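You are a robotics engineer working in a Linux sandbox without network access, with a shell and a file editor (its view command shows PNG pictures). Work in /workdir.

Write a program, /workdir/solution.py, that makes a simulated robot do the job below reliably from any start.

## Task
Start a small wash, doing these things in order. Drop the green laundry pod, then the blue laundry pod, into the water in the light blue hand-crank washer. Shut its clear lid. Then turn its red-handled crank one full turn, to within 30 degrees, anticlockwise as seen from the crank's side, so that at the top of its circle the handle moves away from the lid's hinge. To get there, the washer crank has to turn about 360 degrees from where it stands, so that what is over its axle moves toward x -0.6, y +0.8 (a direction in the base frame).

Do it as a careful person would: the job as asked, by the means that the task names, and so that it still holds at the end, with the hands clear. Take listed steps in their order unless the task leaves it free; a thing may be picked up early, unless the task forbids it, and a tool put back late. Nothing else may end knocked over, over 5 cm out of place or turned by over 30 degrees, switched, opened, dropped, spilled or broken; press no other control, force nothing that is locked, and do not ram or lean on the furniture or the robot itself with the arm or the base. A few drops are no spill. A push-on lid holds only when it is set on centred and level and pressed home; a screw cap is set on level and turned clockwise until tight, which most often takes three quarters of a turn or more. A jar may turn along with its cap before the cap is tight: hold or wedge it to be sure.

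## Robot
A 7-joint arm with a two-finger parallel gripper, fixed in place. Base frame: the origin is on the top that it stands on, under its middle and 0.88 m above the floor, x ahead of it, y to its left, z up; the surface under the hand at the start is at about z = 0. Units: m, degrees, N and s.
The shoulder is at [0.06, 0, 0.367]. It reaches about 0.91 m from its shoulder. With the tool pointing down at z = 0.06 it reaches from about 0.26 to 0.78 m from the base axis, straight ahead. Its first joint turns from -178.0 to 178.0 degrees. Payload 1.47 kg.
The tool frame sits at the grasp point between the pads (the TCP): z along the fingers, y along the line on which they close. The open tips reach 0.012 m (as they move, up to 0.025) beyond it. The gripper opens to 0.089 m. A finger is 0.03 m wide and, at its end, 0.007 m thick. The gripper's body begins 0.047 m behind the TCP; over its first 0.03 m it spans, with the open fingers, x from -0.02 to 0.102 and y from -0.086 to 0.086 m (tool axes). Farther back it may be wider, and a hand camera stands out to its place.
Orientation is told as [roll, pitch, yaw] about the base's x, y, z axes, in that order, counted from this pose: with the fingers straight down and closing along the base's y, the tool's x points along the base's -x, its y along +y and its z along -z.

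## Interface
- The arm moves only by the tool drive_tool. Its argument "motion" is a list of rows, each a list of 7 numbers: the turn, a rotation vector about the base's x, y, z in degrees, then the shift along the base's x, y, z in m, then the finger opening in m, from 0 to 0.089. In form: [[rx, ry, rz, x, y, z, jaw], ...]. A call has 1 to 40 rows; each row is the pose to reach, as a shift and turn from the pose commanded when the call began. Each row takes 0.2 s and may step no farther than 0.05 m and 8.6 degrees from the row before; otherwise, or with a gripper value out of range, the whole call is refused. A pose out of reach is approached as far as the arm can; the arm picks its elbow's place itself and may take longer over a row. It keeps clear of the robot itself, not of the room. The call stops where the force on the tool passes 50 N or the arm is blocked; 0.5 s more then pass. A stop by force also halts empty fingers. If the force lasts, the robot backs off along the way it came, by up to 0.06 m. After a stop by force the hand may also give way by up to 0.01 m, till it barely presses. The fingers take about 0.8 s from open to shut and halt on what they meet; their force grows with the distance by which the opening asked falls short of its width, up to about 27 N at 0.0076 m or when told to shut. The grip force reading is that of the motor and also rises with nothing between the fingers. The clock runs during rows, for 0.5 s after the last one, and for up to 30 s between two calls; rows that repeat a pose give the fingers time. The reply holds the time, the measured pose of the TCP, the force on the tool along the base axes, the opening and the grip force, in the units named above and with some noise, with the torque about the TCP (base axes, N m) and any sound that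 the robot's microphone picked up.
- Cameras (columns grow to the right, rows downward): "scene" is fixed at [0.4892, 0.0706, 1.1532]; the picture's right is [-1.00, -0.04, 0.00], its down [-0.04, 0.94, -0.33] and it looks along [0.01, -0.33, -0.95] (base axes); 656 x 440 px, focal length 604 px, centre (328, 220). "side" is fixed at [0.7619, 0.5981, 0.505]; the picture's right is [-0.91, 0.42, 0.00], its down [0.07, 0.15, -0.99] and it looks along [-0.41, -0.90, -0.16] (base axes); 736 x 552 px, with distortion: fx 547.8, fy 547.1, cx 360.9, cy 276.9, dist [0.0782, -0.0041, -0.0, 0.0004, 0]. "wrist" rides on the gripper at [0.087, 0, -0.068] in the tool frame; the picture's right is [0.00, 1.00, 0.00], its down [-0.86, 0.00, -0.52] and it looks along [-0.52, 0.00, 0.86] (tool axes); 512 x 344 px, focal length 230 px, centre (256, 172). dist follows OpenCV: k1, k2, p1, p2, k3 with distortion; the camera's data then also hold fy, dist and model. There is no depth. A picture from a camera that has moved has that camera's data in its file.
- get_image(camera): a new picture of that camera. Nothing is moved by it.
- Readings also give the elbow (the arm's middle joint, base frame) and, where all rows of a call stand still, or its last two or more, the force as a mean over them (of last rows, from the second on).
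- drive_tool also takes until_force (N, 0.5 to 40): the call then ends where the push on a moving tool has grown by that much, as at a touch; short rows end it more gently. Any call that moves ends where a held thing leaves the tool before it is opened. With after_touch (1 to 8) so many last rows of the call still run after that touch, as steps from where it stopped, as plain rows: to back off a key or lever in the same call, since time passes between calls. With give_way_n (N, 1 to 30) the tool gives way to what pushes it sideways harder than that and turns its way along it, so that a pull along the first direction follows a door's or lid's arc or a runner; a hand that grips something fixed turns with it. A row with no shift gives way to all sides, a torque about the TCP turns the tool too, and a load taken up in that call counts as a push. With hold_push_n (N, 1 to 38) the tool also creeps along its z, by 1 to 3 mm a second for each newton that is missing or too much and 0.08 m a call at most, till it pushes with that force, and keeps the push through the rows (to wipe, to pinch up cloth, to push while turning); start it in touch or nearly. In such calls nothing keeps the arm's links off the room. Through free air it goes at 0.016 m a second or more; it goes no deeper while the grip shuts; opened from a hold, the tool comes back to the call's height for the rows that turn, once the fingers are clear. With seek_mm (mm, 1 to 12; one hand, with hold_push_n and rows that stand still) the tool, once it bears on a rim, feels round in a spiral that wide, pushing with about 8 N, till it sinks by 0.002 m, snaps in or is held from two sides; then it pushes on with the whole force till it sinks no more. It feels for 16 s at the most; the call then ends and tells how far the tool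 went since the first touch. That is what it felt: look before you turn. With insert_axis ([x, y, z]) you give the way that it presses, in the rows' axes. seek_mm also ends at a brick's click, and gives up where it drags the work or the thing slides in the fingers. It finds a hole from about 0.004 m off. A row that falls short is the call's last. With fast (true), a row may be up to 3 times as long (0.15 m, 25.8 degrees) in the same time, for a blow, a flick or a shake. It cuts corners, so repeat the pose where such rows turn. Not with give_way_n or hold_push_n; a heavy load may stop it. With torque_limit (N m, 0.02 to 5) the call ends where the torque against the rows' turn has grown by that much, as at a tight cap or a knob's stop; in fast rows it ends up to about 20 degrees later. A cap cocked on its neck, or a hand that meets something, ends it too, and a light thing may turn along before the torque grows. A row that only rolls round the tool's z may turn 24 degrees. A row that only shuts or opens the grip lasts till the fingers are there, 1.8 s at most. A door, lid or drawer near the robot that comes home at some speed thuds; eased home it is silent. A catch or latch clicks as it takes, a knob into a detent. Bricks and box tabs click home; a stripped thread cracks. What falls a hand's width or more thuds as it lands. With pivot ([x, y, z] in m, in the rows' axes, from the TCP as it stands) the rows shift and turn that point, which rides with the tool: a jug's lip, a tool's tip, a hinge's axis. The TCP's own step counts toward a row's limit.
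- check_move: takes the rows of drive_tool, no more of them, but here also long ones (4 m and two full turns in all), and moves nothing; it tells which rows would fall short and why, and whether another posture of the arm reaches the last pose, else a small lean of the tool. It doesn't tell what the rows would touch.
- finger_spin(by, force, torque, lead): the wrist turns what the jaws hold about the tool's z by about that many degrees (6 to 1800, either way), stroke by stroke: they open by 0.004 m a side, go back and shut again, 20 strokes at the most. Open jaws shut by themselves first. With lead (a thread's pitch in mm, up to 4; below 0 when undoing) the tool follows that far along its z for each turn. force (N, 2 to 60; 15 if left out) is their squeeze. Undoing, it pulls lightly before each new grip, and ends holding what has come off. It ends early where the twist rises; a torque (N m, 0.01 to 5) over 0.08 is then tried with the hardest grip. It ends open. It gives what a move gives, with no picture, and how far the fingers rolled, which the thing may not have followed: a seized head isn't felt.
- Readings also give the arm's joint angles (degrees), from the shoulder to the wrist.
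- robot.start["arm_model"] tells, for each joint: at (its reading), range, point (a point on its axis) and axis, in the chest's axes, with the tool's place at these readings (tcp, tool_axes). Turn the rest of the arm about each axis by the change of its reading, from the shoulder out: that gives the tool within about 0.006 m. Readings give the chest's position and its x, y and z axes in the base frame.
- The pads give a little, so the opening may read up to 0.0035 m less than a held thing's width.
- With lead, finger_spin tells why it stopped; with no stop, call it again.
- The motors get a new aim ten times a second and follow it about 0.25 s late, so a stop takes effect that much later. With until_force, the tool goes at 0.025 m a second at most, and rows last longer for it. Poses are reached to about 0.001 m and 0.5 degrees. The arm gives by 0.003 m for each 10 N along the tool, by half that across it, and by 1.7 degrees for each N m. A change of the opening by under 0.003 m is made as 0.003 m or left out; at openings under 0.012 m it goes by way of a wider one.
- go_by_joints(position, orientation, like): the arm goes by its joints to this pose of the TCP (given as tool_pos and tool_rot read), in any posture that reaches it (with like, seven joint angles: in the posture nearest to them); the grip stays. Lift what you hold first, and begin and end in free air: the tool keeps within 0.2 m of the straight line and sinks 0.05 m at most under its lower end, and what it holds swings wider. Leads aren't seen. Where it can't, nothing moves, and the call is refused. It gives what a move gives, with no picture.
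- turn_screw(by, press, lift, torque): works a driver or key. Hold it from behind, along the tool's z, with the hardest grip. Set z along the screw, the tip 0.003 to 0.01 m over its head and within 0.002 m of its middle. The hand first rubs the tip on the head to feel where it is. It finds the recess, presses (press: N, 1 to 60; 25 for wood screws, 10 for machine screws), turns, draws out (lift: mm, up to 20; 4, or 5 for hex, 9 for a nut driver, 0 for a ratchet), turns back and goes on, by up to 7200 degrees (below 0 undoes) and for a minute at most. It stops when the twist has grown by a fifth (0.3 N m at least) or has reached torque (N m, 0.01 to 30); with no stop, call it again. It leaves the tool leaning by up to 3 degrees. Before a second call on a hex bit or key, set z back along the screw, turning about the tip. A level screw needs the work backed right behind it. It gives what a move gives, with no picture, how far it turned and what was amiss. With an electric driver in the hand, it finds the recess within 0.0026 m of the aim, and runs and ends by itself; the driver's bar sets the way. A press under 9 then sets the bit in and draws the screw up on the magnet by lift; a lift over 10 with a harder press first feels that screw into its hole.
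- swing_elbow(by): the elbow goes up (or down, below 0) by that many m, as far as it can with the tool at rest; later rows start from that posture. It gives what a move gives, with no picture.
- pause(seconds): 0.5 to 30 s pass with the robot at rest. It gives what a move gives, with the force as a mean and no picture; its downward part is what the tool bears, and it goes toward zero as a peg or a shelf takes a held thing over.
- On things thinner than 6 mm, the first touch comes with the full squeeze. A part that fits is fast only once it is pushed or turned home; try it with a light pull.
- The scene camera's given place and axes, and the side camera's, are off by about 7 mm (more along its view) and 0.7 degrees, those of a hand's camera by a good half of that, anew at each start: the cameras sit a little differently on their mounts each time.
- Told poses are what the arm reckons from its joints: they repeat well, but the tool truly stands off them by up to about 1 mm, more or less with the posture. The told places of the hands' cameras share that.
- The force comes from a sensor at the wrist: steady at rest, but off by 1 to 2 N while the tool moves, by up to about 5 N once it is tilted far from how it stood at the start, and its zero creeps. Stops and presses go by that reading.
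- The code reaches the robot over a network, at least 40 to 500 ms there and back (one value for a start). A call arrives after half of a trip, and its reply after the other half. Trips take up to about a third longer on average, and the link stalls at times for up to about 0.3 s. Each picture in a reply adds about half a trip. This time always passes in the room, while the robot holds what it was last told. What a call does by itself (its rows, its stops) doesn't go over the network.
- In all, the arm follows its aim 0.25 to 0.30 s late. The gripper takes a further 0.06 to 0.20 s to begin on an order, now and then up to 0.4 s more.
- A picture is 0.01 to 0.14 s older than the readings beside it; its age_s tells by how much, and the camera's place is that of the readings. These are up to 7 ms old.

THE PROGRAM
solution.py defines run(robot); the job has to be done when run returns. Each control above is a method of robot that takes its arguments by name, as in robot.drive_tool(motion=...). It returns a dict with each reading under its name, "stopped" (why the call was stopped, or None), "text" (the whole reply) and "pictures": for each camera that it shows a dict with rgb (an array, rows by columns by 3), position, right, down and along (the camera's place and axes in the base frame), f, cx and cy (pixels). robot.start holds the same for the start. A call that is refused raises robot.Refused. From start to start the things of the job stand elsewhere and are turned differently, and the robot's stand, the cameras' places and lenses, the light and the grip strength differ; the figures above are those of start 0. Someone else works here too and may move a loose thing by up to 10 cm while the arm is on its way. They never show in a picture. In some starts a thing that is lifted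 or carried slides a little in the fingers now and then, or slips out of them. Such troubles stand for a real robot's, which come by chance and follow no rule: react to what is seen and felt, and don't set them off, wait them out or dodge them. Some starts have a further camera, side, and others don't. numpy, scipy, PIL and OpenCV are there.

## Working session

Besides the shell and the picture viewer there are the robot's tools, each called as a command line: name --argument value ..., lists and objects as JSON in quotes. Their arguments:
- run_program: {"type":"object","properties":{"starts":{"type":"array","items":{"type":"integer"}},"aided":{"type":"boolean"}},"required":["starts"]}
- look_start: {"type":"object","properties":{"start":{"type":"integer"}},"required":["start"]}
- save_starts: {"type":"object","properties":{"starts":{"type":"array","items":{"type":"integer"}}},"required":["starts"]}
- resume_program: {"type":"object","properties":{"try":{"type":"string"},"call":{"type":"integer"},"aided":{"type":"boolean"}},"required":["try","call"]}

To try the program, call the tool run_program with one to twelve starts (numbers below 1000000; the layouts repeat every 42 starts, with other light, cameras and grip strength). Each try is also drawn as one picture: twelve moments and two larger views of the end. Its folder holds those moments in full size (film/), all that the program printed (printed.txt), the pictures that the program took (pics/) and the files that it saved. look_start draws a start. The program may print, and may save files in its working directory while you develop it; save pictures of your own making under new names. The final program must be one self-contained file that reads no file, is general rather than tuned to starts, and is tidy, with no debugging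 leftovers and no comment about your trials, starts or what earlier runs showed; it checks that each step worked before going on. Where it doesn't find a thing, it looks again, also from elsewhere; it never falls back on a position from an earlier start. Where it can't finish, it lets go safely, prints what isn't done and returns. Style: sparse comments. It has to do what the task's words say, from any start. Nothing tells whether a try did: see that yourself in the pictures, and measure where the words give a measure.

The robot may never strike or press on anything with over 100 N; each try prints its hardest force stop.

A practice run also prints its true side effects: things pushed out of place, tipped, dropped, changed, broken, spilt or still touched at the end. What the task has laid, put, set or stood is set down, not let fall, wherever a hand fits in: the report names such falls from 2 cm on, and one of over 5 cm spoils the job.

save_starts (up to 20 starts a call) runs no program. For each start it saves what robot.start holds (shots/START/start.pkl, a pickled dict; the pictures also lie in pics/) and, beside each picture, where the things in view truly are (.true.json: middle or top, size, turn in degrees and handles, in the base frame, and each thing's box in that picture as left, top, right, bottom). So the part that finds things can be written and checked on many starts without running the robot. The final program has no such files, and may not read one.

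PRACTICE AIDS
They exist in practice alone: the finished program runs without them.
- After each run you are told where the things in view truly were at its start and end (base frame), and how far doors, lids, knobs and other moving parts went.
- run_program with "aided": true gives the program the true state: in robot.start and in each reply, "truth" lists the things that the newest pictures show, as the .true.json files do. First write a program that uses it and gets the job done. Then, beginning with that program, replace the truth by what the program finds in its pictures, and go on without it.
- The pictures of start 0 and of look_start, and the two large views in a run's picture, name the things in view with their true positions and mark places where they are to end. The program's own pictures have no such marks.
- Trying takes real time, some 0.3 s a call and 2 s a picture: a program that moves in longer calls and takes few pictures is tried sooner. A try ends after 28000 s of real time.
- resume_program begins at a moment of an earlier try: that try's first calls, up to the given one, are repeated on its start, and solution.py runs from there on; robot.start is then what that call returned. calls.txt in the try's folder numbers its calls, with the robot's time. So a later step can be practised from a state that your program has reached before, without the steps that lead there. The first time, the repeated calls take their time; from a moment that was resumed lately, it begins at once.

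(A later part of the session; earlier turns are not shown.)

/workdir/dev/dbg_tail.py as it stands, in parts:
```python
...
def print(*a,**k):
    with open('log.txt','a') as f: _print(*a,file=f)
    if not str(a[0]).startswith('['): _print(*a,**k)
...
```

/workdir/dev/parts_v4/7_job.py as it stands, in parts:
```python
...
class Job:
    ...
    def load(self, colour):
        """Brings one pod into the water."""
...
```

```bash
cd /workdir/dev/parts; wc -l *; cat 7_job.py
```

```text
  131 1_arm.py
  243 2_world.py
  481 3_plan.py
  198 4_see.py
  219 5_things.py
  118 6_move.py
  427 7_job.py
 1817 total


# ---------------------------------------------------------------- the job

POD_SQUEEZE, HANDLE_GRIP, HANDLE_CAGE = 0.0055, 0.019, 0.03
FULL_TURN = 2 * np.pi


class Slip(Trouble):
    """The pod has left the fingers."""


def apart(a, b):
    return np.linalg.norm(a.origin - b.origin)


class Job:
    def __init__(self, robot):
        self.robot, self.world = robot, World()
        self.arm = Arm(robot, self.world)
        self.planner = self.arm.planner
        self.mount = np.zeros(6)
        self.floating, self.fallen = [], set()
        self.way_back = None

    # -- getting about

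    def reach(self, move, plans=None):
        """Brings the arm to the start of a manoeuvre. Gives the plan as it runs from there."""
        arm = self.arm
        for share in (0.85, 0.7, 0.4, 0.0):
            plans = plans or self.planner.search_hard(move, arm.q)
            for plan in plans:
                if plan.clearance < max(LEAST_CLEARANCE, share * min(plans[0].clearance, 0.8)):
                    continue
                stopped = arm.travel(plan.postures[0])
                self.check_pod()
                if stopped == 'no way':
                    continue
                if stopped:
                    arm.gain_room()
                    break
                actual = self.planner.from_here(plan.move, plan.choice, arm.q)
                if actual.clearance >= max(LEAST_CLEARANCE - 0.1, min(0.6 * plan.clearance, GOOD_CLEARANCE)):
                    return actual
            plans = None
        raise Trouble('no safe way was found for the arm')

    def picture(self):
        view = self.arm.view('wrist')
        view.remount(self.mount)
        return view

    def look_at(self, target, distance, unlike=None):
        self.reach(Look(self.world, target, distance, self.arm.jaw, unlike))
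        return self.picture()

    def look_around(self, near, distance):
        """Pictures of the counter, from the part nearest to a place outward."""
        room = self.world.room
        spots = room.to_base(stack(*np.meshgrid(np.arange(0.1, 1.6, 0.2), [0.22, 0.5]), 0).reshape(-1, 3))
        spots = spots[np.abs(np.linalg.norm(spots - SHOULDER * EX, axis=1) - 0.5) < 0.35]
        for spot in sorted(spots, key=lambda spot: np.linalg.norm(spot - near))[:10]:
            plans = self.planner.search(Look(self.world, spot, distance, self.arm.jaw), self.arm.q)
            if plans[0].clearance > GOOD_CLEARANCE:
                self.reach(plans[0].move, plans)
                yield self.picture()

    # -- finding things

    def survey(self):
        arm, world = self.arm, self.world
        views = [View(self.robot.start['pictures'][name], name == 'wrist', arm.q, arm.opening)
                 for name in ('scene', 'wrist')]
        score, world.room = find_room(views)
        for _ in range(4):
            if score > ROOM_SURE:
                break
            arm.follow([arm.pos], [arm.rot @ turn(EZ, -np.sign(arm.q[6]) * 70 * DEG)], until_force=6)
            views += [arm.view('scene'), self.picture()]
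            score, world.room = find_room(views)
        if score < ROOM_LIKELY:
            raise Trouble('the counter was not recognised')
        world.washer = find_washer(views, world.room)
        arm.gain_room()
        if world.washer is None:
            self.search_washer()
        views += self.measure_washer(MOUNT_DOUBT)
        score, room = fit_room(views)
        if score > 0.5 and np.linalg.norm(room.to_local(SHOULDER) - world.room.to_local(SHOULDER)) < 0.06:
            world.room = room
        for colour in POD_TINTS:
            seen = [pod for view in views for pod in self.pods_in(view, colour)]
            if seen:
                world.pods[colour] = max(seen, key=lambda pod: pod.likeness)

    def search_washer(self):
        world = self.world
        world.washer_doubt = 0.025
        views = [self.arm.view('scene')]
        around = self.look_around(0.5 * EX if world.washer is None else world.washer.origin, 0.65)
        while (washer := find_washer(views, world.room, world.crank)) is None:
            views = [next(around, None)]
            if views[0] is None:
                raise Trouble('the washer was not found')
        world.washer = washer

    def fit_washer(self, view, mount_doubt):
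        """Tries the washer as it is believed to stand, then with its crank elsewhere, then moved."""
        world = self.world
        fit = WasherFit([view], world.washer, world.crank, self.mount, mount_doubt, 0.02)
        if fit.share[1] < 0.4 and world.crank > 15 * DEG:
            crank = find_crank(view, world.washer, world.crank)
            fit = WasherFit([view], world.washer, crank, self.mount, mount_doubt, 0.02)
        if not fit.sound and (moved := find_washer([view], world.room, world.crank)):
            fit = WasherFit([view], moved, world.crank, self.mount, mount_doubt, 0.02)
        return fit

    def measure_washer(self, mount_doubt=0.15 * MOUNT_DOUBT):
        """Fits the washer to pictures from two sides. Gives the pictures."""
        world, views, unlike = self.world, [], None
        for attempt in range(7):
            self.reach(LookAtWasher(world, self.arm.jaw, unlike))
            view, unlike = self.picture(), self.arm.rot
            fit = self.fit_washer(view, mount_doubt)
            if not fit.sound:
                if attempt % 2:
                    self.search_washer()
                continue
            views = views[-1:] + [view] if apart(fit.washer, world.washer) < 0.025 else [view]
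            world.washer = fit.washer
            if len(views) > 1:
                fit = WasherFit(views, fit.washer, fit.crank, self.mount, mount_doubt, 0.012)
                if fit.sound:
                    world.washer, world.crank, world.washer_doubt, self.mount = fit.washer, fit.crank, 0.002, fit.mount
                    for view in views:
                        view.remount(self.mount)
                    return views
        raise Trouble('the washer could not be measured')

    def washer_in_place(self, view):
        world = self.world
        fit = WasherFit([view], world.washer, world.crank, self.mount, 0.15 * MOUNT_DOUBT, 0.012)
        return fit.share[0] > 0.5 and fit.matched[0] > 12 and apart(fit.washer, world.washer) < 0.008

    def pods_in(self, view, colour):
        """The pods of a colour that a picture shows outside the tub."""
        washer, found = self.world.washer, []
        for pod in find_pods(view, colour, self.world.room, colour in self.fallen):
            sight = washer.to_local(np.linspace(pod.origin + FILM_HEIGHT * EZ, view.eye, 200))
            if distance_to_solids(sight, posts=[(0.0, 0.0, 0.095, RIM_TOP)]).min() > 0:
                found.append(pod)
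        return found

    def in_tub(self, view, colour):
        """Where a picture shows a pod on the water, in the washer's frame; else None."""
        grid = stack(*np.meshgrid(*[np.arange(-0.09, 0.091, 0.002)] * 2), WATER_LEVEL)
        tint = view.sample(pod_tint(view, colour) * view.open, self.world.washer.to_base(grid))
        score = cv2.blur(tint, (11, 11)) * (np.hypot(grid[..., 0], grid[..., 1]) < 0.085)
        return grid.reshape(-1, 3)[score.argmax()] if score.max() > 0.28 else None

    def find_pod(self, colour):
        """Looks where the pod was last seen, then about the counter."""
        world = self.world
        last = world.pods.pop(colour, None)

        def pictures():
            if last is not None:
                world.pods[colour] = last
                yield self.look_at(last.origin, 0.24)
                yield self.look_at(last.origin, 0.34, self.arm.rot)
            yield self.arm.view('scene')
            yield from self.look_around((last or world.washer).origin, 0.38)

        for view in pictures():
            for pod in self.pods_in(view, colour)[:2]:
                world.pods[colour] = pod
                if pod.whole and pod.likeness > 0.65 and np.linalg.norm(view.eye - pod.origin) < 0.36:
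                    return pod
                for near in self.pods_in(self.look_at(pod.origin, 0.22, self.arm.rot), colour)[:1]:
                    if near.likeness > 0.55:
                        world.pods[colour] = near
                        return near
        raise Trouble(f'the {colour} pod was not found')

    # -- the pods

    def check_pod(self):
        if self.world.carrying and self.arm.opening < self.arm.jaw + 0.0012:
            self.world.carrying = False
            raise Slip('the pod slipped from the fingers')

    def plan_pick(self, colour):
        pod = self.find_pod(colour)
        plans = self.planner.search_hard(Pick(colour, pod, False), self.arm.q)
        if plans[0].clearance < 0.55 and not pod.on_edge:
            plans = best_first(plans + self.planner.search_hard(Pick(colour, pod, True), self.arm.q))
        return plans

    def aim_anew(self, colour, plan):
        """The plan corrected by a picture from here; None if the pod has moved or cannot be reached so."""
        world, aimed, view = self.world, plan.move.pod, self.picture()
        if world.sight_gap(view.eye[None], aimed.origin[None] + 0.015 * EZ)[0] < 0.012:
            return plan
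        pod = min(self.pods_in(view, colour), key=lambda pod: apart(pod, aimed), default=None)
        if pod is None:
            return None
        world.pods[colour] = pod
        twist = 0.0 if pod.on_edge or aimed.on_edge else wrap(pod.yaw - aimed.yaw, np.pi / 2)
        if apart(pod, aimed) > 0.012 or abs(twist) > 22 * DEG:
            return None
        for yaw in (aimed.yaw + 0.6 * twist, aimed.yaw):
            move = Pick(colour, Pod(pod.origin, yaw, aimed.on_edge), plan.move.by_corners)
            corrected = self.planner.from_here(move, plan.choice, self.arm.q)
            if corrected.clearance >= LEAST_CLEARANCE - 0.1:
                return corrected
        return None

    def squeeze(self, widest):
        """Closes gently on each width that a pod may show. Tells whether one is held."""
        arm = self.arm
        for width in (POD_DIAGONAL, POD_WIDTH, POD_HEIGHT):
            if width <= widest:
                arm.grip(max(width - POD_SQUEEZE, 0.012))
                if arm.opening > arm.jaw + 0.0012:
                    return arm.opening < arm.jaw + 0.0125
        return False

    def pick(self, colour):
        """Tells whether the pod is lifted."""
        arm, world = self.arm, self.world
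        arm.grip(POD_GAP)
        plans = self.plan_pick(colour)
        plan = first = self.reach(plans[0].move, plans)
        for stage in (0, 2):
            arm.follow(plan.pos[stage:stage + 1], plan.rot[stage:stage + 1], until_force=6)
            plan = self.aim_anew(colour, plan)
            if plan is None:
                arm.follow(first.pos[:1], first.rot[:1])
                return False
        if arm.follow(plan.pos[2:], plan.rot[2:], until_force=6) == 'out of reach':
            world.stand_margin += 0.0015
        world.carrying = np.linalg.norm(arm.pos - plan.pos[-1]) < 0.004 and self.squeeze(plan.move.width)
        if world.carrying:
            self.way_back = plan
            del world.pods[colour]
        else:
            arm.grip(POD_GAP)
        arm.follow(plan.pos[2::-1], plan.rot[2::-1], speed=0.06)
        self.check_pod()
        return world.carrying

    def drop(self):
        arm, world = self.arm, self.world
        for _ in range(3):
            plan = self.reach(Drop(world.washer, self.floating))
            in_place = self.washer_in_place(self.picture())
            stopped = in_place and arm.follow(plan.pos, plan.rot, until_force=6)
            if in_place and not stopped:
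                arm.grip(POD_RELEASE)
                world.carrying = False
                arm.wait(1)
            arm.follow(plan.pos[:1], plan.rot[:1])
            if not world.carrying:
                return
            self.check_pod()
            self.measure_washer()
        raise Trouble('the way into the tub is blocked')

    def afloat(self, colour):
        """Tells whether the pod is seen on the water, from here or from other sides."""
        water = self.world.washer.to_base(WATER_LEVEL * EZ)
        place = self.in_tub(self.picture(), colour)
        for distance in (0.33, 0.28, 0.38):
            if place is None:
                place = self.in_tub(self.look_at(water, distance, self.arm.rot), colour)
        if place is not None:
            self.floating.append(place)
        return place is not None

    def load(self, colour):
        """Brings one pod into the water."""
        arm, world = self.arm, self.world
        for _ in range(8):
            try:
                if not self.pick(colour):
                    continue
                self.drop()
            except Slip:
                print(f'The {colour} pod slipped from the fingers.')
                arm.wait(1)
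            below = Pod(arm.pos, 0.0)
            if apart(below, world.washer) < 0.25 and self.afloat(colour):
                return
            world.pods[colour] = below
            self.fallen.add(colour)
        raise Trouble(f'the {colour} pod could not be brought to the tub')

    # -- the lid

    def swing_lid(self, move):
        arm, world = self.arm, self.world
        plan = self.reach(move)
        if not arm.follow(plan.pos, plan.rot, until_force=12):
            world.lid = (0.0, move.angles[-1])
        arm.wait(2.5)
        arm.back_out(plan)

    def shut_lid(self):
        arm, world = self.arm, self.world
        arm.grip(0.0)
        self.measure_washer()
        arm.clicks = 0
        self.swing_lid(TipLid(world.washer, LID_OPEN, 55 * DEG))
        if not arm.clicks:
            self.swing_lid(PushLid(world.washer, 58 * DEG, 25 * DEG))
        if arm.clicks:
            world.lid = (0.0, 0.0)
        plan = self.reach(PushLid(world.washer, (6 if arm.clicks else 28) * DEG, 0.0))
        arm.follow(plan.pos, plan.rot, until_force=12)
        for force in (5, 15, 30, 40):
            pressed = plan.pos[-1] - (0.008 + 0.0003 * force) * EZ
            felt = arm.follow([pressed], plan.rot[-1:], speed=0.01, until_force=force)
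            sunk = plan.pos[-1, 2] - arm.pos[2]
            if arm.clicks:
                break
        arm.follow(plan.pos[::-1], plan.rot[::-1])
        if not (felt or arm.clicks) or sunk < -0.01:
            raise Trouble('the lid did not come down')
        world.lid = (0.0, 0.0)

    # -- the crank

    def plan_crank(self):
        """The next part of the turn: as long as one posture allows, and without a grip if that can be."""
        world, q = self.world, self.arm.q
        start = world.crank

        def ends(*spans):
            stops = (start + span * DEG for span in spans)
            return sorted({FULL_TURN if stop > FULL_TURN - 20 * DEG else stop for stop in stops}, reverse=True)

        for kind, spans, least_score in ((GuideCrank, (180, 120, 90, 60, 40), -0.2),
                                         (TurnCrank, (120, 90, 60), -np.inf)):
            for end in ends(*spans):
                plans = self.planner.search(kind(world.washer, start, end), q)
                if plans[0].clearance > GOOD_CLEARANCE and plans[0].score > least_score:
                    return plans
        end, = ends(30)
        plans = self.planner.search_hard(TurnCrank(world.washer, start, end, 15 * DEG), q)
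        if plans[0].clearance < GOOD_CLEARANCE and end > start:
            pushes = self.planner.search_hard(PushCrank(world.washer, start, end), q)
            plans = max(plans, pushes, key=lambda found: found[0].clearance)
        return plans

    def stroke_crank(self, places, rots, gripping):
        """Rolls the loose fingers back, then takes the handle on. Tells whether that went well."""
        arm = self.arm
        if not gripping:
            return not arm.follow(places, rots, until_force=9)
        arm.follow(places[:1], rots[:1])
        arm.grip(HANDLE_GRIP)
        went = HANDLE_GRIP + 0.002 < arm.opening < 0.028 and not arm.follow(places[1:], rots[1:], until_force=20)
        arm.grip(HANDLE_LOOSE)
        return went

    def run_crank(self, plans):
        """Tells whether that part of the turn went as planned."""
        arm, world, move = self.arm, self.world, plans[0].move
        pushing, guiding = isinstance(move, PushCrank), isinstance(move, GuideCrank)
        arm.grip(0.0 if pushing else HANDLE_GAP)
        plan = self.reach(move, plans)
        went = not arm.follow(plan.pos[:4], plan.rot[:4], until_force=8)
        if went and pushing:
            went = not arm.follow(plan.pos[4:-3], plan.rot[4:-3], until_force=12)
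            world.crank = move.end if went else (move.start + move.end) / 2
        elif went:
            if guiding:
                arm.grip(HANDLE_CAGE)
            for first in range(3, len(plan.pos) - 3, 3):
                went = self.stroke_crank(plan.pos[first:first + 3], plan.rot[first:first + 3], not guiding)
                if not went:
                    break
                world.crank = move.angles[first + 2]
            arm.grip(HANDLE_GAP)
        if went:
            arm.follow(plan.pos[-3:], plan.rot[-3:])
        else:
            arm.follow([arm.pos - 0.07 * arm.rot[:, 2]], [arm.rot], until_force=8)
        return went

    def turn_crank(self):
        world, mishaps = self.world, 0
        for _ in range(20):
            self.measure_washer()
            if abs(world.crank - FULL_TURN) < 12 * DEG:
                return
            mishaps += not self.run_crank(self.plan_crank())
            if mishaps > 4:
                break
        raise Trouble(f'the crank stands at about {world.crank / DEG:.0f} degrees')

    def let_go(self):
        """Frees the handle, or sets a held pod down where it lay, and takes the hand clear."""
        arm, plan = self.arm, self.way_back
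        if arm.jaw in (HANDLE_GRIP, HANDLE_CAGE):
            arm.grip(HANDLE_GAP)
        if self.world.carrying and not arm.travel(plan.postures[0]):
            arm.follow(plan.pos, plan.rot, until_force=6)
            arm.grip(POD_GAP)
            arm.follow(plan.pos[2::-1], plan.rot[2::-1])
        self.world.carrying = False
        arm.gain_room()


def run(robot):
    job = Job(robot)
    steps = [('drop in the green pod', lambda: job.load('green')), ('drop in the blue pod', lambda: job.load('blue')),
             ('shut the lid', job.shut_lid), ('turn the crank', job.turn_crank)]
    try:
        job.survey()
        while steps:
            steps[0][1]()
            print('Done:', steps.pop(0)[0])
    except (Trouble, robot.Refused) as trouble:
        print(f'Stopped: {trouble}. Not done:', ', '.join(name for name, _ in steps))
        job.let_go()
```

```bash
cd /workdir; sed -n 78,140p runs/063_start1086/calls.txt
```

```text
78 214.1 s pause
79 214.2 s get_image
80 217.0 s go_by_joints
81 219.2 s go_by_joints
82 220.6 s go_by_joints
83 222.0 s go_by_joints
84 223.9 s go_by_joints
85 224.1 s get_image
86 227.2 s go_by_joints
87 229.1 s go_by_joints
88 231.0 s go_by_joints
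89 232.2 s go_by_joints
90 232.3 s get_image
91 234.9 s go_by_joints
92 236.9 s go_by_joints
93 237.1 s get_image
94 238.8 s drive_tool
95 240.7 s go_by_joints
96 242.6 s go_by_joints
97 244.4 s go_by_joints
98 245.5 s go_by_joints
99 245.7 s get_image
100 248.4 s go_by_joints
101 250.8 s go_by_joints
102 253.3 s go_by_joints
103 253.5 s get_image
104 253.8 s get_image
105 257.5 s go_by_joints
106 258.8 s go_by_joints
107 260.2 s go_by_joints
108 261.4 s go_by_joints
109 262.6 s go_by_joints
110 263.8 s go_by_joints
111 265.2 s go_by_joints
112 266.4 s go_by_joints
113 267.7 s go_by_joints
114 269.1 s go_by_joints
115 269.2 s get_image
```

View /workdir/runs/063_start1086/film.png

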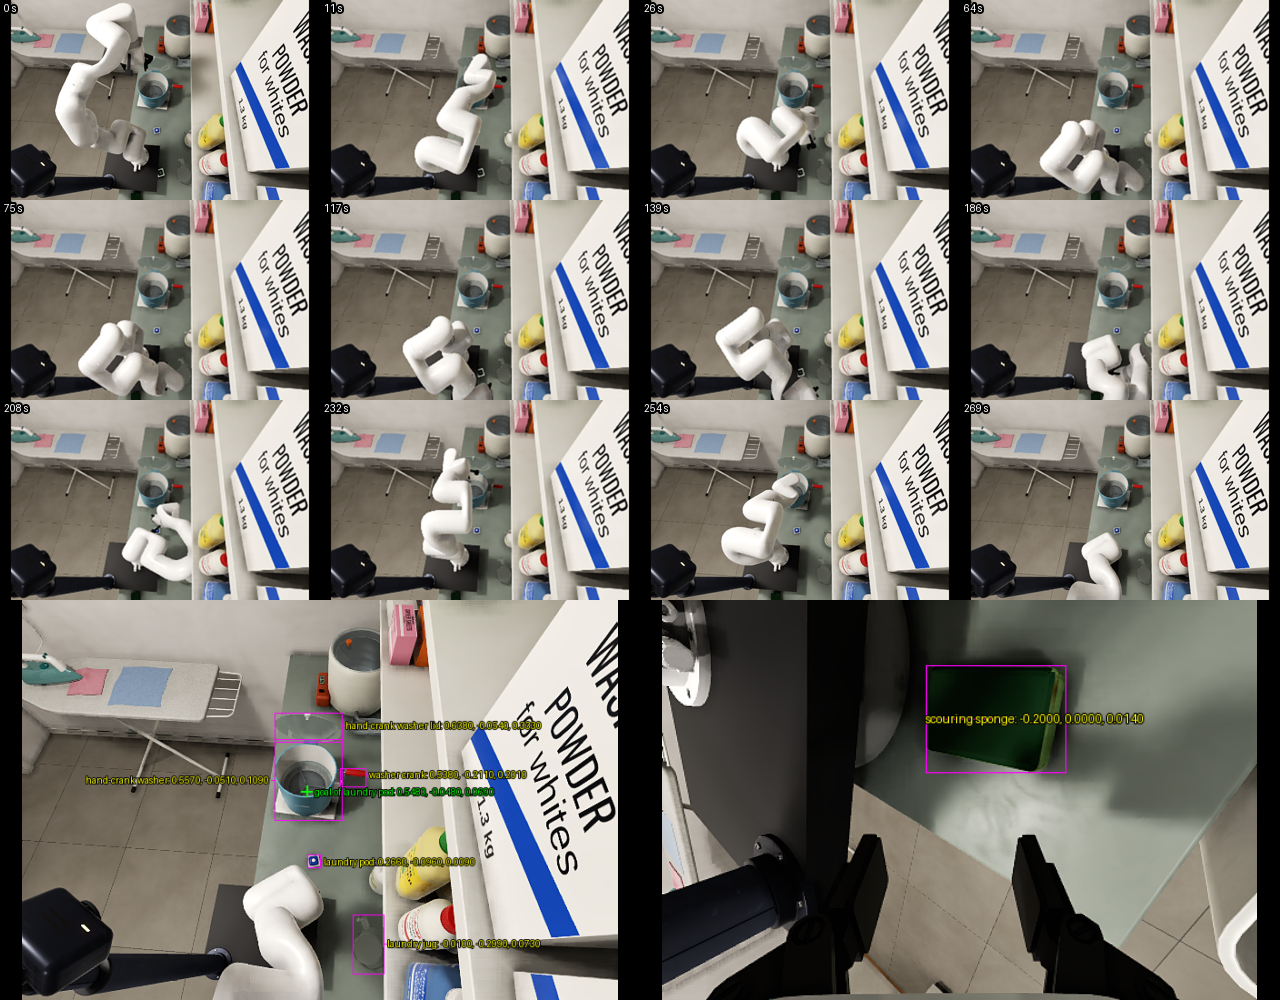

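```bash
cd /workdir/dev; cat mont.py; OMP_NUM_THREADS=1 python mont.py ../runs/063_start1086 20 140; ls /tmp/m.png; for f in ../runs/063_start1086/pics/*_wrist.json; do python -c "
import json,sys
d=json.load(open('$f')); print('$f'[-14:], [round(x,3) for x in d['position']], [round(x,2) for x in d['along']])"; done
```

```text
import sys;sys.path.insert(0,'/workdir/dev')
from common import *
d=sys.argv[1];fs=sorted(glob.glob(f'/workdir/runs/{d}/pics/*_wrist.png'))
a,b=int(sys.argv[2]),int(sys.argv[3]);fs=fs[a:b]
sc=float(sys.argv[4]) if len(sys.argv)>4 else 0.8
save('/tmp/m.png',montage([cv2.imread(f)[...,::-1].copy() for f in fs],3,sc,[os.path.basename(f)[:3] for f in fs]))
/tmp/m.png
000_wrist.json [0.305, 0.002, 0.685] [0.52, -0.0, -0.85]
007_wrist.json [0.514, -0.149, 0.474] [-0.04, 0.26, -0.96]
013_wrist.json [0.442, -0.14, 0.477] [0.55, 0.14, -0.82]
021_wrist.json [0.059, -0.221, 0.236] [-0.17, 0.36, -0.92]
030_wrist.json [-0.053, -0.097, 0.198] [0.15, -0.31, -0.94]
033_wrist.json [-0.046, -0.085, 0.14] [0.15, -0.31, -0.94]
044_wrist.json [-0.072, -0.222, 0.22] [0.07, 0.46, -0.88]
052_wrist.json [-0.049, -0.098, 0.199] [0.12, -0.31, -0.94]
054_wrist.json [-0.042, -0.085, 0.141] [0.12, -0.31, -0.94]
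066_wrist.json [-0.039, -0.219, 0.25] [-0.12, 0.37, -0.92]
081_wrist.json [0.001, -0.104, 0.2] [-0.12, -0.3, -0.95]
083_wrist.json [-0.011, -0.09, 0.143] [-0.12, -0.3, -0.95]
096_wrist.json [0.344, -0.008, 0.062] [0.17, 0.84, -0.52]
103_wrist.json [0.521, -0.053, 0.428] [-0.12, -0.04, -0.99]
108_wrist.json [0.524, -0.08, 0.382] [0.09, 0.31, -0.95]
112_wrist.json [0.569, 0.008, 0.474] [-0.26, -0.21, -0.94]
119_wrist.json [0.388, 0.082, 0.237] [-0.18, 0.25, -0.95]
123_wrist.json [0.382, 0.08, 0.34] [-0.02, -0.16, -0.99]
136_wrist.json [-0.283, -0.016, 0.179] [0.45, 0.41, -0.8]Traceback (most recent call last):
  File "/workdir/dev/mont.py", line 6, in <module>
    save('/tmp/m.png',montage([cv2.imread(f)[...,::-1].copy() for f in fs],3,sc,[os.path.basename(f)[:3] for f in fs]))
                      ~~~~~~~^^^^^^^^^^^^^^^^^^^^^^^^^^^^^^^^^^^^^^^^^^^^^^^^^^^^^^^^^^^^^^^^^^^^^^^^^^^^^^^^^^^^^^^^^
  File "/workdir/dev/common.py", line 19, in montage
    h=max(i.shape[0] for i in ims);w=max(i.shape[1] for i in ims)
ValueError: max() iterable argument is empty
```

```bash
cd /workdir/dev/parts; cat 2_world.py 6_move.py
```

```text
# ---------------------------------------------------------------- shapes and clearance

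ARM, HAND, PAD = range(3)
WANTED_GAP = np.array([0.022, 0.012, 0.007])
TRAVEL_GAP = np.array([0.022, 0.019, 0.019])

# Link (-1 is the base, 7 the tool), two ends, radius, number of spheres.
CAPSULES = [
    (-1, (0.06, 0, 0.12), (0.06, 0, 0.24), 0.052, 3),
    (0, (0, 0, -0.07), (0, 0, 0), 0.051, 2),
    (0, (0, -0.02, 0), (0, 0.03, 0), 0.053, 2),
    (1, (0, 0, 0.08), (0, -0.11, 0.075), 0.054, 3),
    (1, (0, -0.12, 0.03), (0, -0.19, 0), 0.051, 2),
    (2, (0, 0, -0.08), (0.035, 0, -0.03), 0.049, 2),
    (2, (0.0525, 0.031, 0), (0.0525, -0.025, 0), 0.055, 2),
    (3, (0, 0, 0.078), (0.0775, -0.085, 0.072), 0.053, 4),
    (3, (0.0775, -0.08, 0.03), (0.0775, -0.075, -0.006), 0.047, 2),
    (3, (0.0775, -0.11, 0), (0.0775, -0.17, 0), 0.044, 3),
    (4, (0, 0.003, -0.14), (0, 0.035, -0.1), 0.044, 2),
    (4, (0, 0.055, -0.065), (0, 0.06, 0), 0.043, 3),
    (5, (0, 0, -0.025), (0, 0, 0.03), 0.045, 2),
    (5, (0.038, 0, 0.012), (0.076, 0, 0), 0.049, 2),
    (5, (0.076, 0.03, 0), (0.076, 0.06, 0), 0.046, 2),
    (7, (0, 0, -0.16), (0, 0, -0.16), 0.047, 1),
    (7, (0.005, -0.048, -0.16), (0.005, -0.048, -0.16), 0.014, 1),
    (7, (0, -0.015, -0.125), (0, 0.015, -0.125), 0.04, 2),
    (7, (0, -0.026, -0.092), (0, 0.026, -0.092), 0.032, 3),
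    (7, (0, -0.036, -0.066), (0, 0.036, -0.066), 0.023, 4),
    (7, (-0.044, -0.009, -0.089), (-0.044, 0.009, -0.089), 0.016, 2),
    (7, (-0.044, -0.009, -0.111), (-0.044, 0.009, -0.111), 0.016, 2),
    (7, (0.048, 0, -0.114), (0.068, 0, -0.099), 0.011, 2),
    (7, (0.093, 0, -0.078), (0.093, 0, -0.078), 0.022, 1)]
BALLS = [(link, centre, radius) for link, a, b, radius, count in CAPSULES
         for centre in np.linspace(a, b, count)]
BALL_LINK = np.array([ball[0] for ball in BALLS])
BALL_CENTRE = np.array([ball[1] for ball in BALLS])
FINGER_RADII = [0.012, 0.014, 0.015, 0.011, 0.011, 0.01, 0.01, 0.006, 0.006, 0.006]
FINGER_KINDS = [HAND] * 3 + [PAD] * 7
RADIUS = np.array([ball[2] for ball in BALLS] + FINGER_RADII * 2)
LINK = np.r_[BALL_LINK, [7] * 2 * len(FINGER_RADII)]
KIND = np.r_[np.where(BALL_LINK == 7, HAND, ARM), FINGER_KINDS * 2]
BULKY = (RADIUS > 0.0105)[:, None]
SELF_PAIRS = np.nonzero(((LINK[:, None] >= 5) & (LINK <= 2) & (BULKY | (LINK <= 0)))
                        | ((LINK[:, None] == 4) & (LINK <= 1))
                        | ((LINK[:, None] == 7) & (LINK >= 3) & (LINK <= 4) & BULKY))
SELF_GAP = RADIUS[SELF_PAIRS[0]] + RADIUS[SELF_PAIRS[1]] + 0.012 * (LINK[SELF_PAIRS[1]] <= 0)

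# The robot's own stand, in the base frame. Boxes are two corners, posts are x, y, radius, top.
STAND_BOXES = [((-0.17, -0.131, 0.066), (0.146, 0.212, 0.101)),
               ((-0.15, 0.07, 0.79), (-0.015, 0.23, 0.88)),
               ((-0.03, -0.03, 0.1), (0.02, 0.03, 0.15))]
STAND_POSTS = [(-0.115, 0.17, 0.031, 0.86), (0.0, 0.0, 0.105, 0.07), (0.06, 0.0, 0.064, 0.11)]

# The workplace in its own frame: x along the wall from the sink, y out from the wall.
COUNTER_LENGTH, COUNTER_DEPTH = 1.75, 0.62
SHELF_DEPTH, SHELF_TOP = 0.245, 0.59
ROOM_BOXES = [((-2, -1, -1), (3, 0, 3)),
              ((COUNTER_LENGTH, -1, -1), (3, 3, 3)),
              ((-2, -1, 0.567), (3, SHELF_DEPTH, SHELF_TOP)),
              ((-2, -1, 0.915), (3, SHELF_DEPTH, 1.3)),
              ((-2, -1, SHELF_TOP), (0.505, 0.225, 0.92)),
              ((1.025, -1, SHELF_TOP), (3, 0.225, 0.69)),
              ((1.28, -1, SHELF_TOP), (3, 0.225, 0.92)),
              ((0.75, -1, 0.535), (0.77, 0.22, 0.57)),
              ((0.75, -1, 0.41), (0.77, 0.03, 0.92)),
              ((0.75, -1, 0.885), (0.77, 0.22, 0.92)),
              ((-0.5, -1, -1), (0.0, 0.3, 0.57)),
              ((1.235, 0.11, -1), (1.345, 0.29, 0.04)),
              ((1.28, 0.19, -1), (1.4, 0.27, 0.1)),
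              ((1.39, 0.35, -1), (1.56, 0.46, 0.08)),
              ((0.57, 0.13, 0.2), (0.59, 0.2, 0.238)),
              ((0.11, 0.44, -1), (0.21, 0.54, 0.035))]
ROOM_POSTS = [(0.58, 0.141, 0.051, 0.17), (0.58, 0.141, 0.02, 0.238), (0.336, 0.192, 0.064, 0.147),
              (0.41, 0.219, 0.016, 0.14), (0.43, 0.226, 0.014, 0.14), (0.16, 0.1, 0.043, 0.225),
              (1.5, 0.25, 0.152, 0.33)]

# The washer in its own frame: x along the crank's axle, y toward the lid's hinge.
RIM_INSIDE, RIM_RADIUS, RIM_TOP, WATER_LEVEL = 0.1083, 0.115, 0.21, 0.105
HINGE = np.array([0.0, 0.12, 0.216])
LID_RADIUS, LID_FACE, LID_OPEN, KNOB_OUT = 0.116, 0.005, 75 * DEG, 0.171
AXLE_HEIGHT, CRANK_THROW = 0.15, 0.075
HANDLE_FROM, HANDLE_TO, HANDLE_RADIUS = 0.148, 0.215, 0.011
WASHER_BOXES = [((-0.125, -0.101, -1), (0.125, 0.101, 0.013)),
                ((0.095, -0.029, -1), (0.126, 0.029, 0.192)),
                ((0.12, -0.015, 0.135), (0.138, 0.015, 0.165)),
                ((-0.026, 0.108, 0.195), (0.026, 0.13, 0.224))]

POD_WIDTH, POD_DIAGONAL, POD_HEIGHT, POD_ON_EDGE = 0.033, 0.045, 0.017, 0.04


class Pod(Placement):
    """A pod as a picture shows it. On edge, its faces look along its y."""

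    def __init__(self, middle, yaw, on_edge=False, likeness=0.0, whole=False):
        super().__init__(middle[0], middle[1], yaw)
        self.on_edge, self.likeness, self.whole = on_edge, likeness, whole


def finger_reach(jaw):
    """How far the finger tips reach past the TCP."""
    return np.sqrt(0.055 ** 2 - (jaw / 2 - 0.0085) ** 2) - 0.03


def finger_balls(jaw):
    half, tip = jaw / 2, finger_reach(jaw)
    swing = np.arcsin((half - 0.0085) / 0.055) + 26 * DEG
    one = np.stack([stack(0, 0.035 + 0.046 * np.sin(swing), 0.046 * np.cos(swing) - 0.091),
                    stack(0, half + 0.025, tip - 0.061), stack(0, half + 0.012, tip - 0.046),
                    stack(-0.006, half + 0.008, tip - 0.031), stack(0.006, half + 0.008, tip - 0.031),
                    stack(-0.007, half + 0.005, tip - 0.017), stack(0.007, half + 0.005, tip - 0.017),
                    *(stack(x, half + 0.0035, tip - 0.0055) for x in (-0.01, 0, 0.01))], 1)
    return np.concatenate([one, one * [1, -1, 1]], 1)


def robot_balls(q, jaw):
    rots, origins = chain(q)
    parts = [np.broadcast_to(BALL_CENTRE[BALL_LINK < 0], (len(q), (BALL_LINK < 0).sum(), 3))]
    for link in np.unique(BALL_LINK[BALL_LINK >= 0]):
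        parts.append(BALL_CENTRE[BALL_LINK == link] @ rots[:, link].transpose(0, 2, 1) + origins[:, link, None])
    fingers = finger_balls(np.broadcast_to(jaw, len(q)))
    parts.append(fingers @ rots[:, 7].transpose(0, 2, 1) + origins[:, 7, None])
    return np.concatenate(parts, 1)


def outside(*overs):
    """Signed distance from how far a point lies beyond each pair of a solid's faces."""
    deepest, square = overs[0], np.maximum(overs[0], 0) ** 2
    for over in overs[1:]:
        deepest, square = np.maximum(deepest, over), square + np.maximum(over, 0) ** 2
    return np.sqrt(square) + np.minimum(deepest, 0)


def split(points):
    return np.ascontiguousarray(np.moveaxis(points, -1, 0), np.float32)


def distance_to_solids(points, boxes=(), posts=()):
    x, y, z = xyz = split(points)
    nearest = np.full(x.shape, 9, np.float32)
    for low, high in boxes:
        np.minimum(nearest, outside(*(np.maximum(a - v, v - b) for v, a, b in zip(xyz, low, high))), nearest)
    for px, py, radius, top in posts:
        np.minimum(nearest, outside(np.sqrt((x - px) ** 2 + (y - py) ** 2) - radius, z - top), nearest)
    return nearest


def distance_to_tub(points):
    x, y, z = split(points)
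    wall = outside(np.abs(np.hypot(x, y) - (RIM_RADIUS - 0.006) + 0.09 * np.maximum(RIM_TOP - z, 0)) - 0.006,
                   z - RIM_TOP - 0.002)
    return np.minimum(wall, distance_to_solids(points, WASHER_BOXES, [(0.0, 0.0, 0.09, WATER_LEVEL + 0.01)]))


def distance_to_lid(points, lowest, highest):
    """Distance to all that the lid and its knob sweep between two angles."""
    x, y, z = split(points - HINGE)
    angle = np.clip(np.arctan2(z, -y), lowest, highest).astype(np.float32)
    cos, sin = np.cos(angle), np.sin(angle)
    out, up = z * sin - y * cos, y * sin + z * cos
    disc = outside(np.sqrt(x * x + (out - 0.12) ** 2) - LID_RADIUS, np.abs(up - 0.002) - 0.003)
    knob = outside(np.sqrt(x * x + (out - KNOB_OUT) ** 2) - 0.016, np.abs(up - 0.016) - 0.015)
    return disc, knob


def distance_to_crank(points, angle):
    x, y, z = split(points - AXLE_HEIGHT * EZ)
    cos, sin = np.float32(np.cos(angle)), np.float32(np.sin(angle))
    out, across = z * cos - y * sin, y * cos + z * sin
    arm = outside(np.abs(x - 0.14) - 0.007, np.abs(across) - 0.01, np.abs(out - CRANK_THROW / 2) - 0.047)
    handle = outside(np.sqrt(across ** 2 + (out - CRANK_THROW) ** 2) - HANDLE_RADIUS,
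                     np.maximum(HANDLE_FROM - x, x - HANDLE_TO))
    return arm, handle


def handle_point(x, angle):
    return stack(x, -CRANK_THROW * np.sin(angle), AXLE_HEIGHT + CRANK_THROW * np.cos(angle))


class World:
    """What is known of the surroundings."""

    def __init__(self):
        self.stand_margin = 0.002
        self.room = None
        self.washer = None
        self.washer_doubt = 0.025
        self.lid = (LID_OPEN - 3 * DEG, LID_OPEN + 3 * DEG)
        self.crank = 0.0
        self.pods = {}
        self.carrying = False

    def clearances(self, q, jaw, lid=None, crank=None, touching=(), wanted=WANTED_GAP):
        """Each posture's gap to each kind of thing, as a share of the gap wanted."""
        balls = robot_balls(q, jaw)
        pads, shares = KIND == PAD, {}

        def note(name, distance, doubt, among):
            if name in touching:
                among = among & ~pads
            shares[name] = ((distance - RADIUS) / (wanted[KIND] + doubt))[:, among].min(1)

        moving = LINK >= 1
        note('counter', balls[..., 2], 0.0, moving)
        note('stand', distance_to_solids(balls, STAND_BOXES, STAND_POSTS) - self.stand_margin, 0.0, moving)
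        a, b = SELF_PAIRS
        apart = np.sqrt(sum((v[:, a] - v[:, b]) ** 2 for v in split(balls)))
        shares['self'] = (apart - SELF_GAP).min(1) / 0.018
        if self.room is not None:
            note('room', distance_to_solids(self.room.to_local(balls), ROOM_BOXES, ROOM_POSTS), 0.014, moving)
            if self.carrying:
                shares['edge'] = (COUNTER_DEPTH + 0.055 - self.room.to_local(balls[:, -1])[:, 1]) / 0.06
        for colour, pod in self.pods.items():
            post = (float(pod.origin[0]), float(pod.origin[1]), 0.023, POD_ON_EDGE if pod.on_edge else POD_HEIGHT)
            note(colour, distance_to_solids(balls, posts=[post]), 0.0, moving)
        if self.washer is None:
            beyond = np.linalg.norm(balls[..., :2] - SHOULDER[:2], axis=-1)
            note('washer', outside(0.17 - beyond, balls[..., 2] - 0.44), 0.0, moving)
            return shares
        local, doubt = self.washer.to_local(balls), self.washer_doubt
        disc, knob = distance_to_lid(local, *(self.lid if lid is None else lid))
        arm, handle = distance_to_crank(local, self.crank if crank is None else crank)
        note('washer', np.minimum(distance_to_tub(local), arm), doubt, moving)
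        note('lid', disc, doubt, moving)
        note('knob', knob, doubt, moving)
        note('handle', handle, doubt, moving)
        return shares

    def gaps(self, q, jaw, **state):
        return np.stack(list(self.clearances(q, jaw, **state).values()), 1)

    def clearance(self, q, jaw, **state):
        return self.gaps(q, jaw, **state).min(1)

    def sight_gap(self, eyes, places):
        """How narrowly the lines from each eye to some places pass the stand, the tub and its lid."""
        lines = np.linspace(places, eyes[:, None], 24)[4:]
        gap = distance_to_solids(lines, STAND_BOXES, STAND_POSTS)
        if self.washer is not None:
            local = self.washer.to_local(lines)
            gap = np.min([gap, distance_to_tub(local), distance_to_lid(local, *self.lid)[0]], 0)
        return gap.min((0, 2))


# ---------------------------------------------------------------- moving

class Arm:
    """The robot, with the pose that it was last told to hold."""

    def __init__(self, robot, world):
        self.robot, self.world, self.planner = robot, world, Planner(world)
        self.jaw = min(WIDE, robot.start['opening'])
        self.clicks = 0
        self.note(robot.start)

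    def note(self, reply, aim=None):
        stopped = reply['stopped'] or ('out of reach' if 'out of reach' in reply['text'] else None)
        self.q, self.opening = from_reading(reply['joint angles']), reply['opening']
        self.clicks += 'click' in reply['text']
        self.pos = np.array(reply['tool_pos'])
        self.rot = Rotation.from_euler('xyz', reply['tool_rot'], degrees=True).as_matrix() @ TOOL_DOWN
        if aim is not None and not stopped:
            self.pos, self.rot = aim
        return stopped

    def view(self, camera):
        picture = self.robot.get_image(camera=camera)['pictures'][camera]
        return View(picture, camera == 'wrist', self.q, self.opening)

    def wait(self, seconds):
        self.note(self.robot.pause(seconds=seconds), (self.pos, self.rot))

    def drive(self, poses, **guards):
        """One row for each pose. Gives the reason if the arm stopped short."""
        for first in range(0, len(poses), 40):
            part = poses[first:first + 40]
            rows = [[*Rotation.from_matrix(rot @ self.rot.T).as_rotvec(degrees=True), *(pos - self.pos), self.jaw]
                    for pos, rot in part]
            if stopped := self.note(self.robot.drive_tool(motion=np.array(rows).tolist(), **guards), part[-1]):
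                return stopped
        return None

    def follow(self, places, rots, speed=0.1, **guards):
        """Goes straight from pose to pose."""
        poses, (pos, rot) = [], (self.pos, self.rot)
        for next_pos, next_rot in zip(places, rots):
            spin = Rotation.from_matrix(next_rot @ rot.T).as_rotvec()
            shift = next_pos - pos
            count = int(np.ceil(max(np.linalg.norm(shift) / (0.2 * speed), np.linalg.norm(spin) / (5 * DEG), 1)))
            poses += [(pos + shift * share, Rotation.from_rotvec(spin * share).as_matrix() @ rot)
                      for share in np.arange(1, count + 1) / count]
            pos, rot = next_pos, next_rot
        return self.drive(poses, **guards)

    def back_out(self, plan):
        """Returns along a plan from wherever the tool has got to."""
        passed = max(np.argmin(np.linalg.norm(plan.pos - self.pos, axis=1)) - 1, 0)
        self.follow(plan.pos[passed::-1], plan.rot[passed::-1])

    def grip(self, jaw):
        self.jaw = jaw
        return self.drive([(self.pos, self.rot)] * 2)

    def gain_room(self):
        for _ in range(4):
            before = self.world.clearance(self.q[None], self.jaw)[0]
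            if before > 0.9:
                return
            self.follow(*self.planner.way_out(self.q, self.jaw), until_force=8)
            if self.world.clearance(self.q[None], self.jaw)[0] < before + 0.05:
                return

    def by_joints(self, goal, like):
        pos, rot = tool_pose(goal)
        angles = Rotation.from_matrix(rot @ TOOL_DOWN).as_euler('xyz', degrees=True)
        try:
            reply = self.robot.go_by_joints(position=pos.tolist(), orientation=angles.tolist(), like=to_reading(like))
        except self.robot.Refused:
            return 'refused'
        return self.note(reply, (pos, rot))

    def by_tool(self, goal):
        """Leads the tool where the joints would, if the arm then stays clear."""
        pos, rot = tool_pose(joint_line(self.q, goal))
        postures, miss = track(self.q[None], pos[None], rot[None])
        clearance = self.world.clearance(postures[0], self.jaw)
        if miss[0] > 0.002 or clearance.min() < min(0.5, clearance[0] - 0.1):
            return 'refused'
        return self.follow(pos[1:], rot[1:])

    def to_stage(self, stage):
        """A tool that will point level or upward is led there first, as the joints might take another posture."""
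        if tool_pose(stage)[1][2, 2] > -0.1 and (stopped := self.by_tool(stage)) not in (None, 'refused'):
            return stopped
        stopped = self.by_joints(stage, stage)
        return self.by_tool(stage) if stopped == 'refused' else stopped

    def travel(self, goal):
        """Goes to a posture round all that is known. Gives the reason if it did not get there."""
        for _ in range(4):
            way = self.planner.transit(self.q, goal, self.jaw)
            if way is None:
                return 'no way'
            stages = []
            for a, b in zip(way, way[1:]):
                count = int(np.ceil((np.abs(b - a) / DEG / [30, 25, 30, 25, 50, 40, 90]).max() + 1e-6))
                stages += list(np.linspace(a, b, count + 1)[1:])
            for stage in stages:
                stopped = self.to_stage(stage)
                if stopped == 'refused':
                    self.planner.barred.append(stage)
                    break
                if stopped:
                    return stopped
                off = np.linalg.norm(np.diff(robot_balls(np.array([self.q, stage]), self.jaw), axis=0), axis=2).max()
                if stage is stages[-1]:
                    if off > 0.006:
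                        stopped = self.by_joints(goal, 2 * goal - self.q)
                    return None if stopped == 'refused' else stopped
                if off > 0.03:
                    break
        return 'no way'
```

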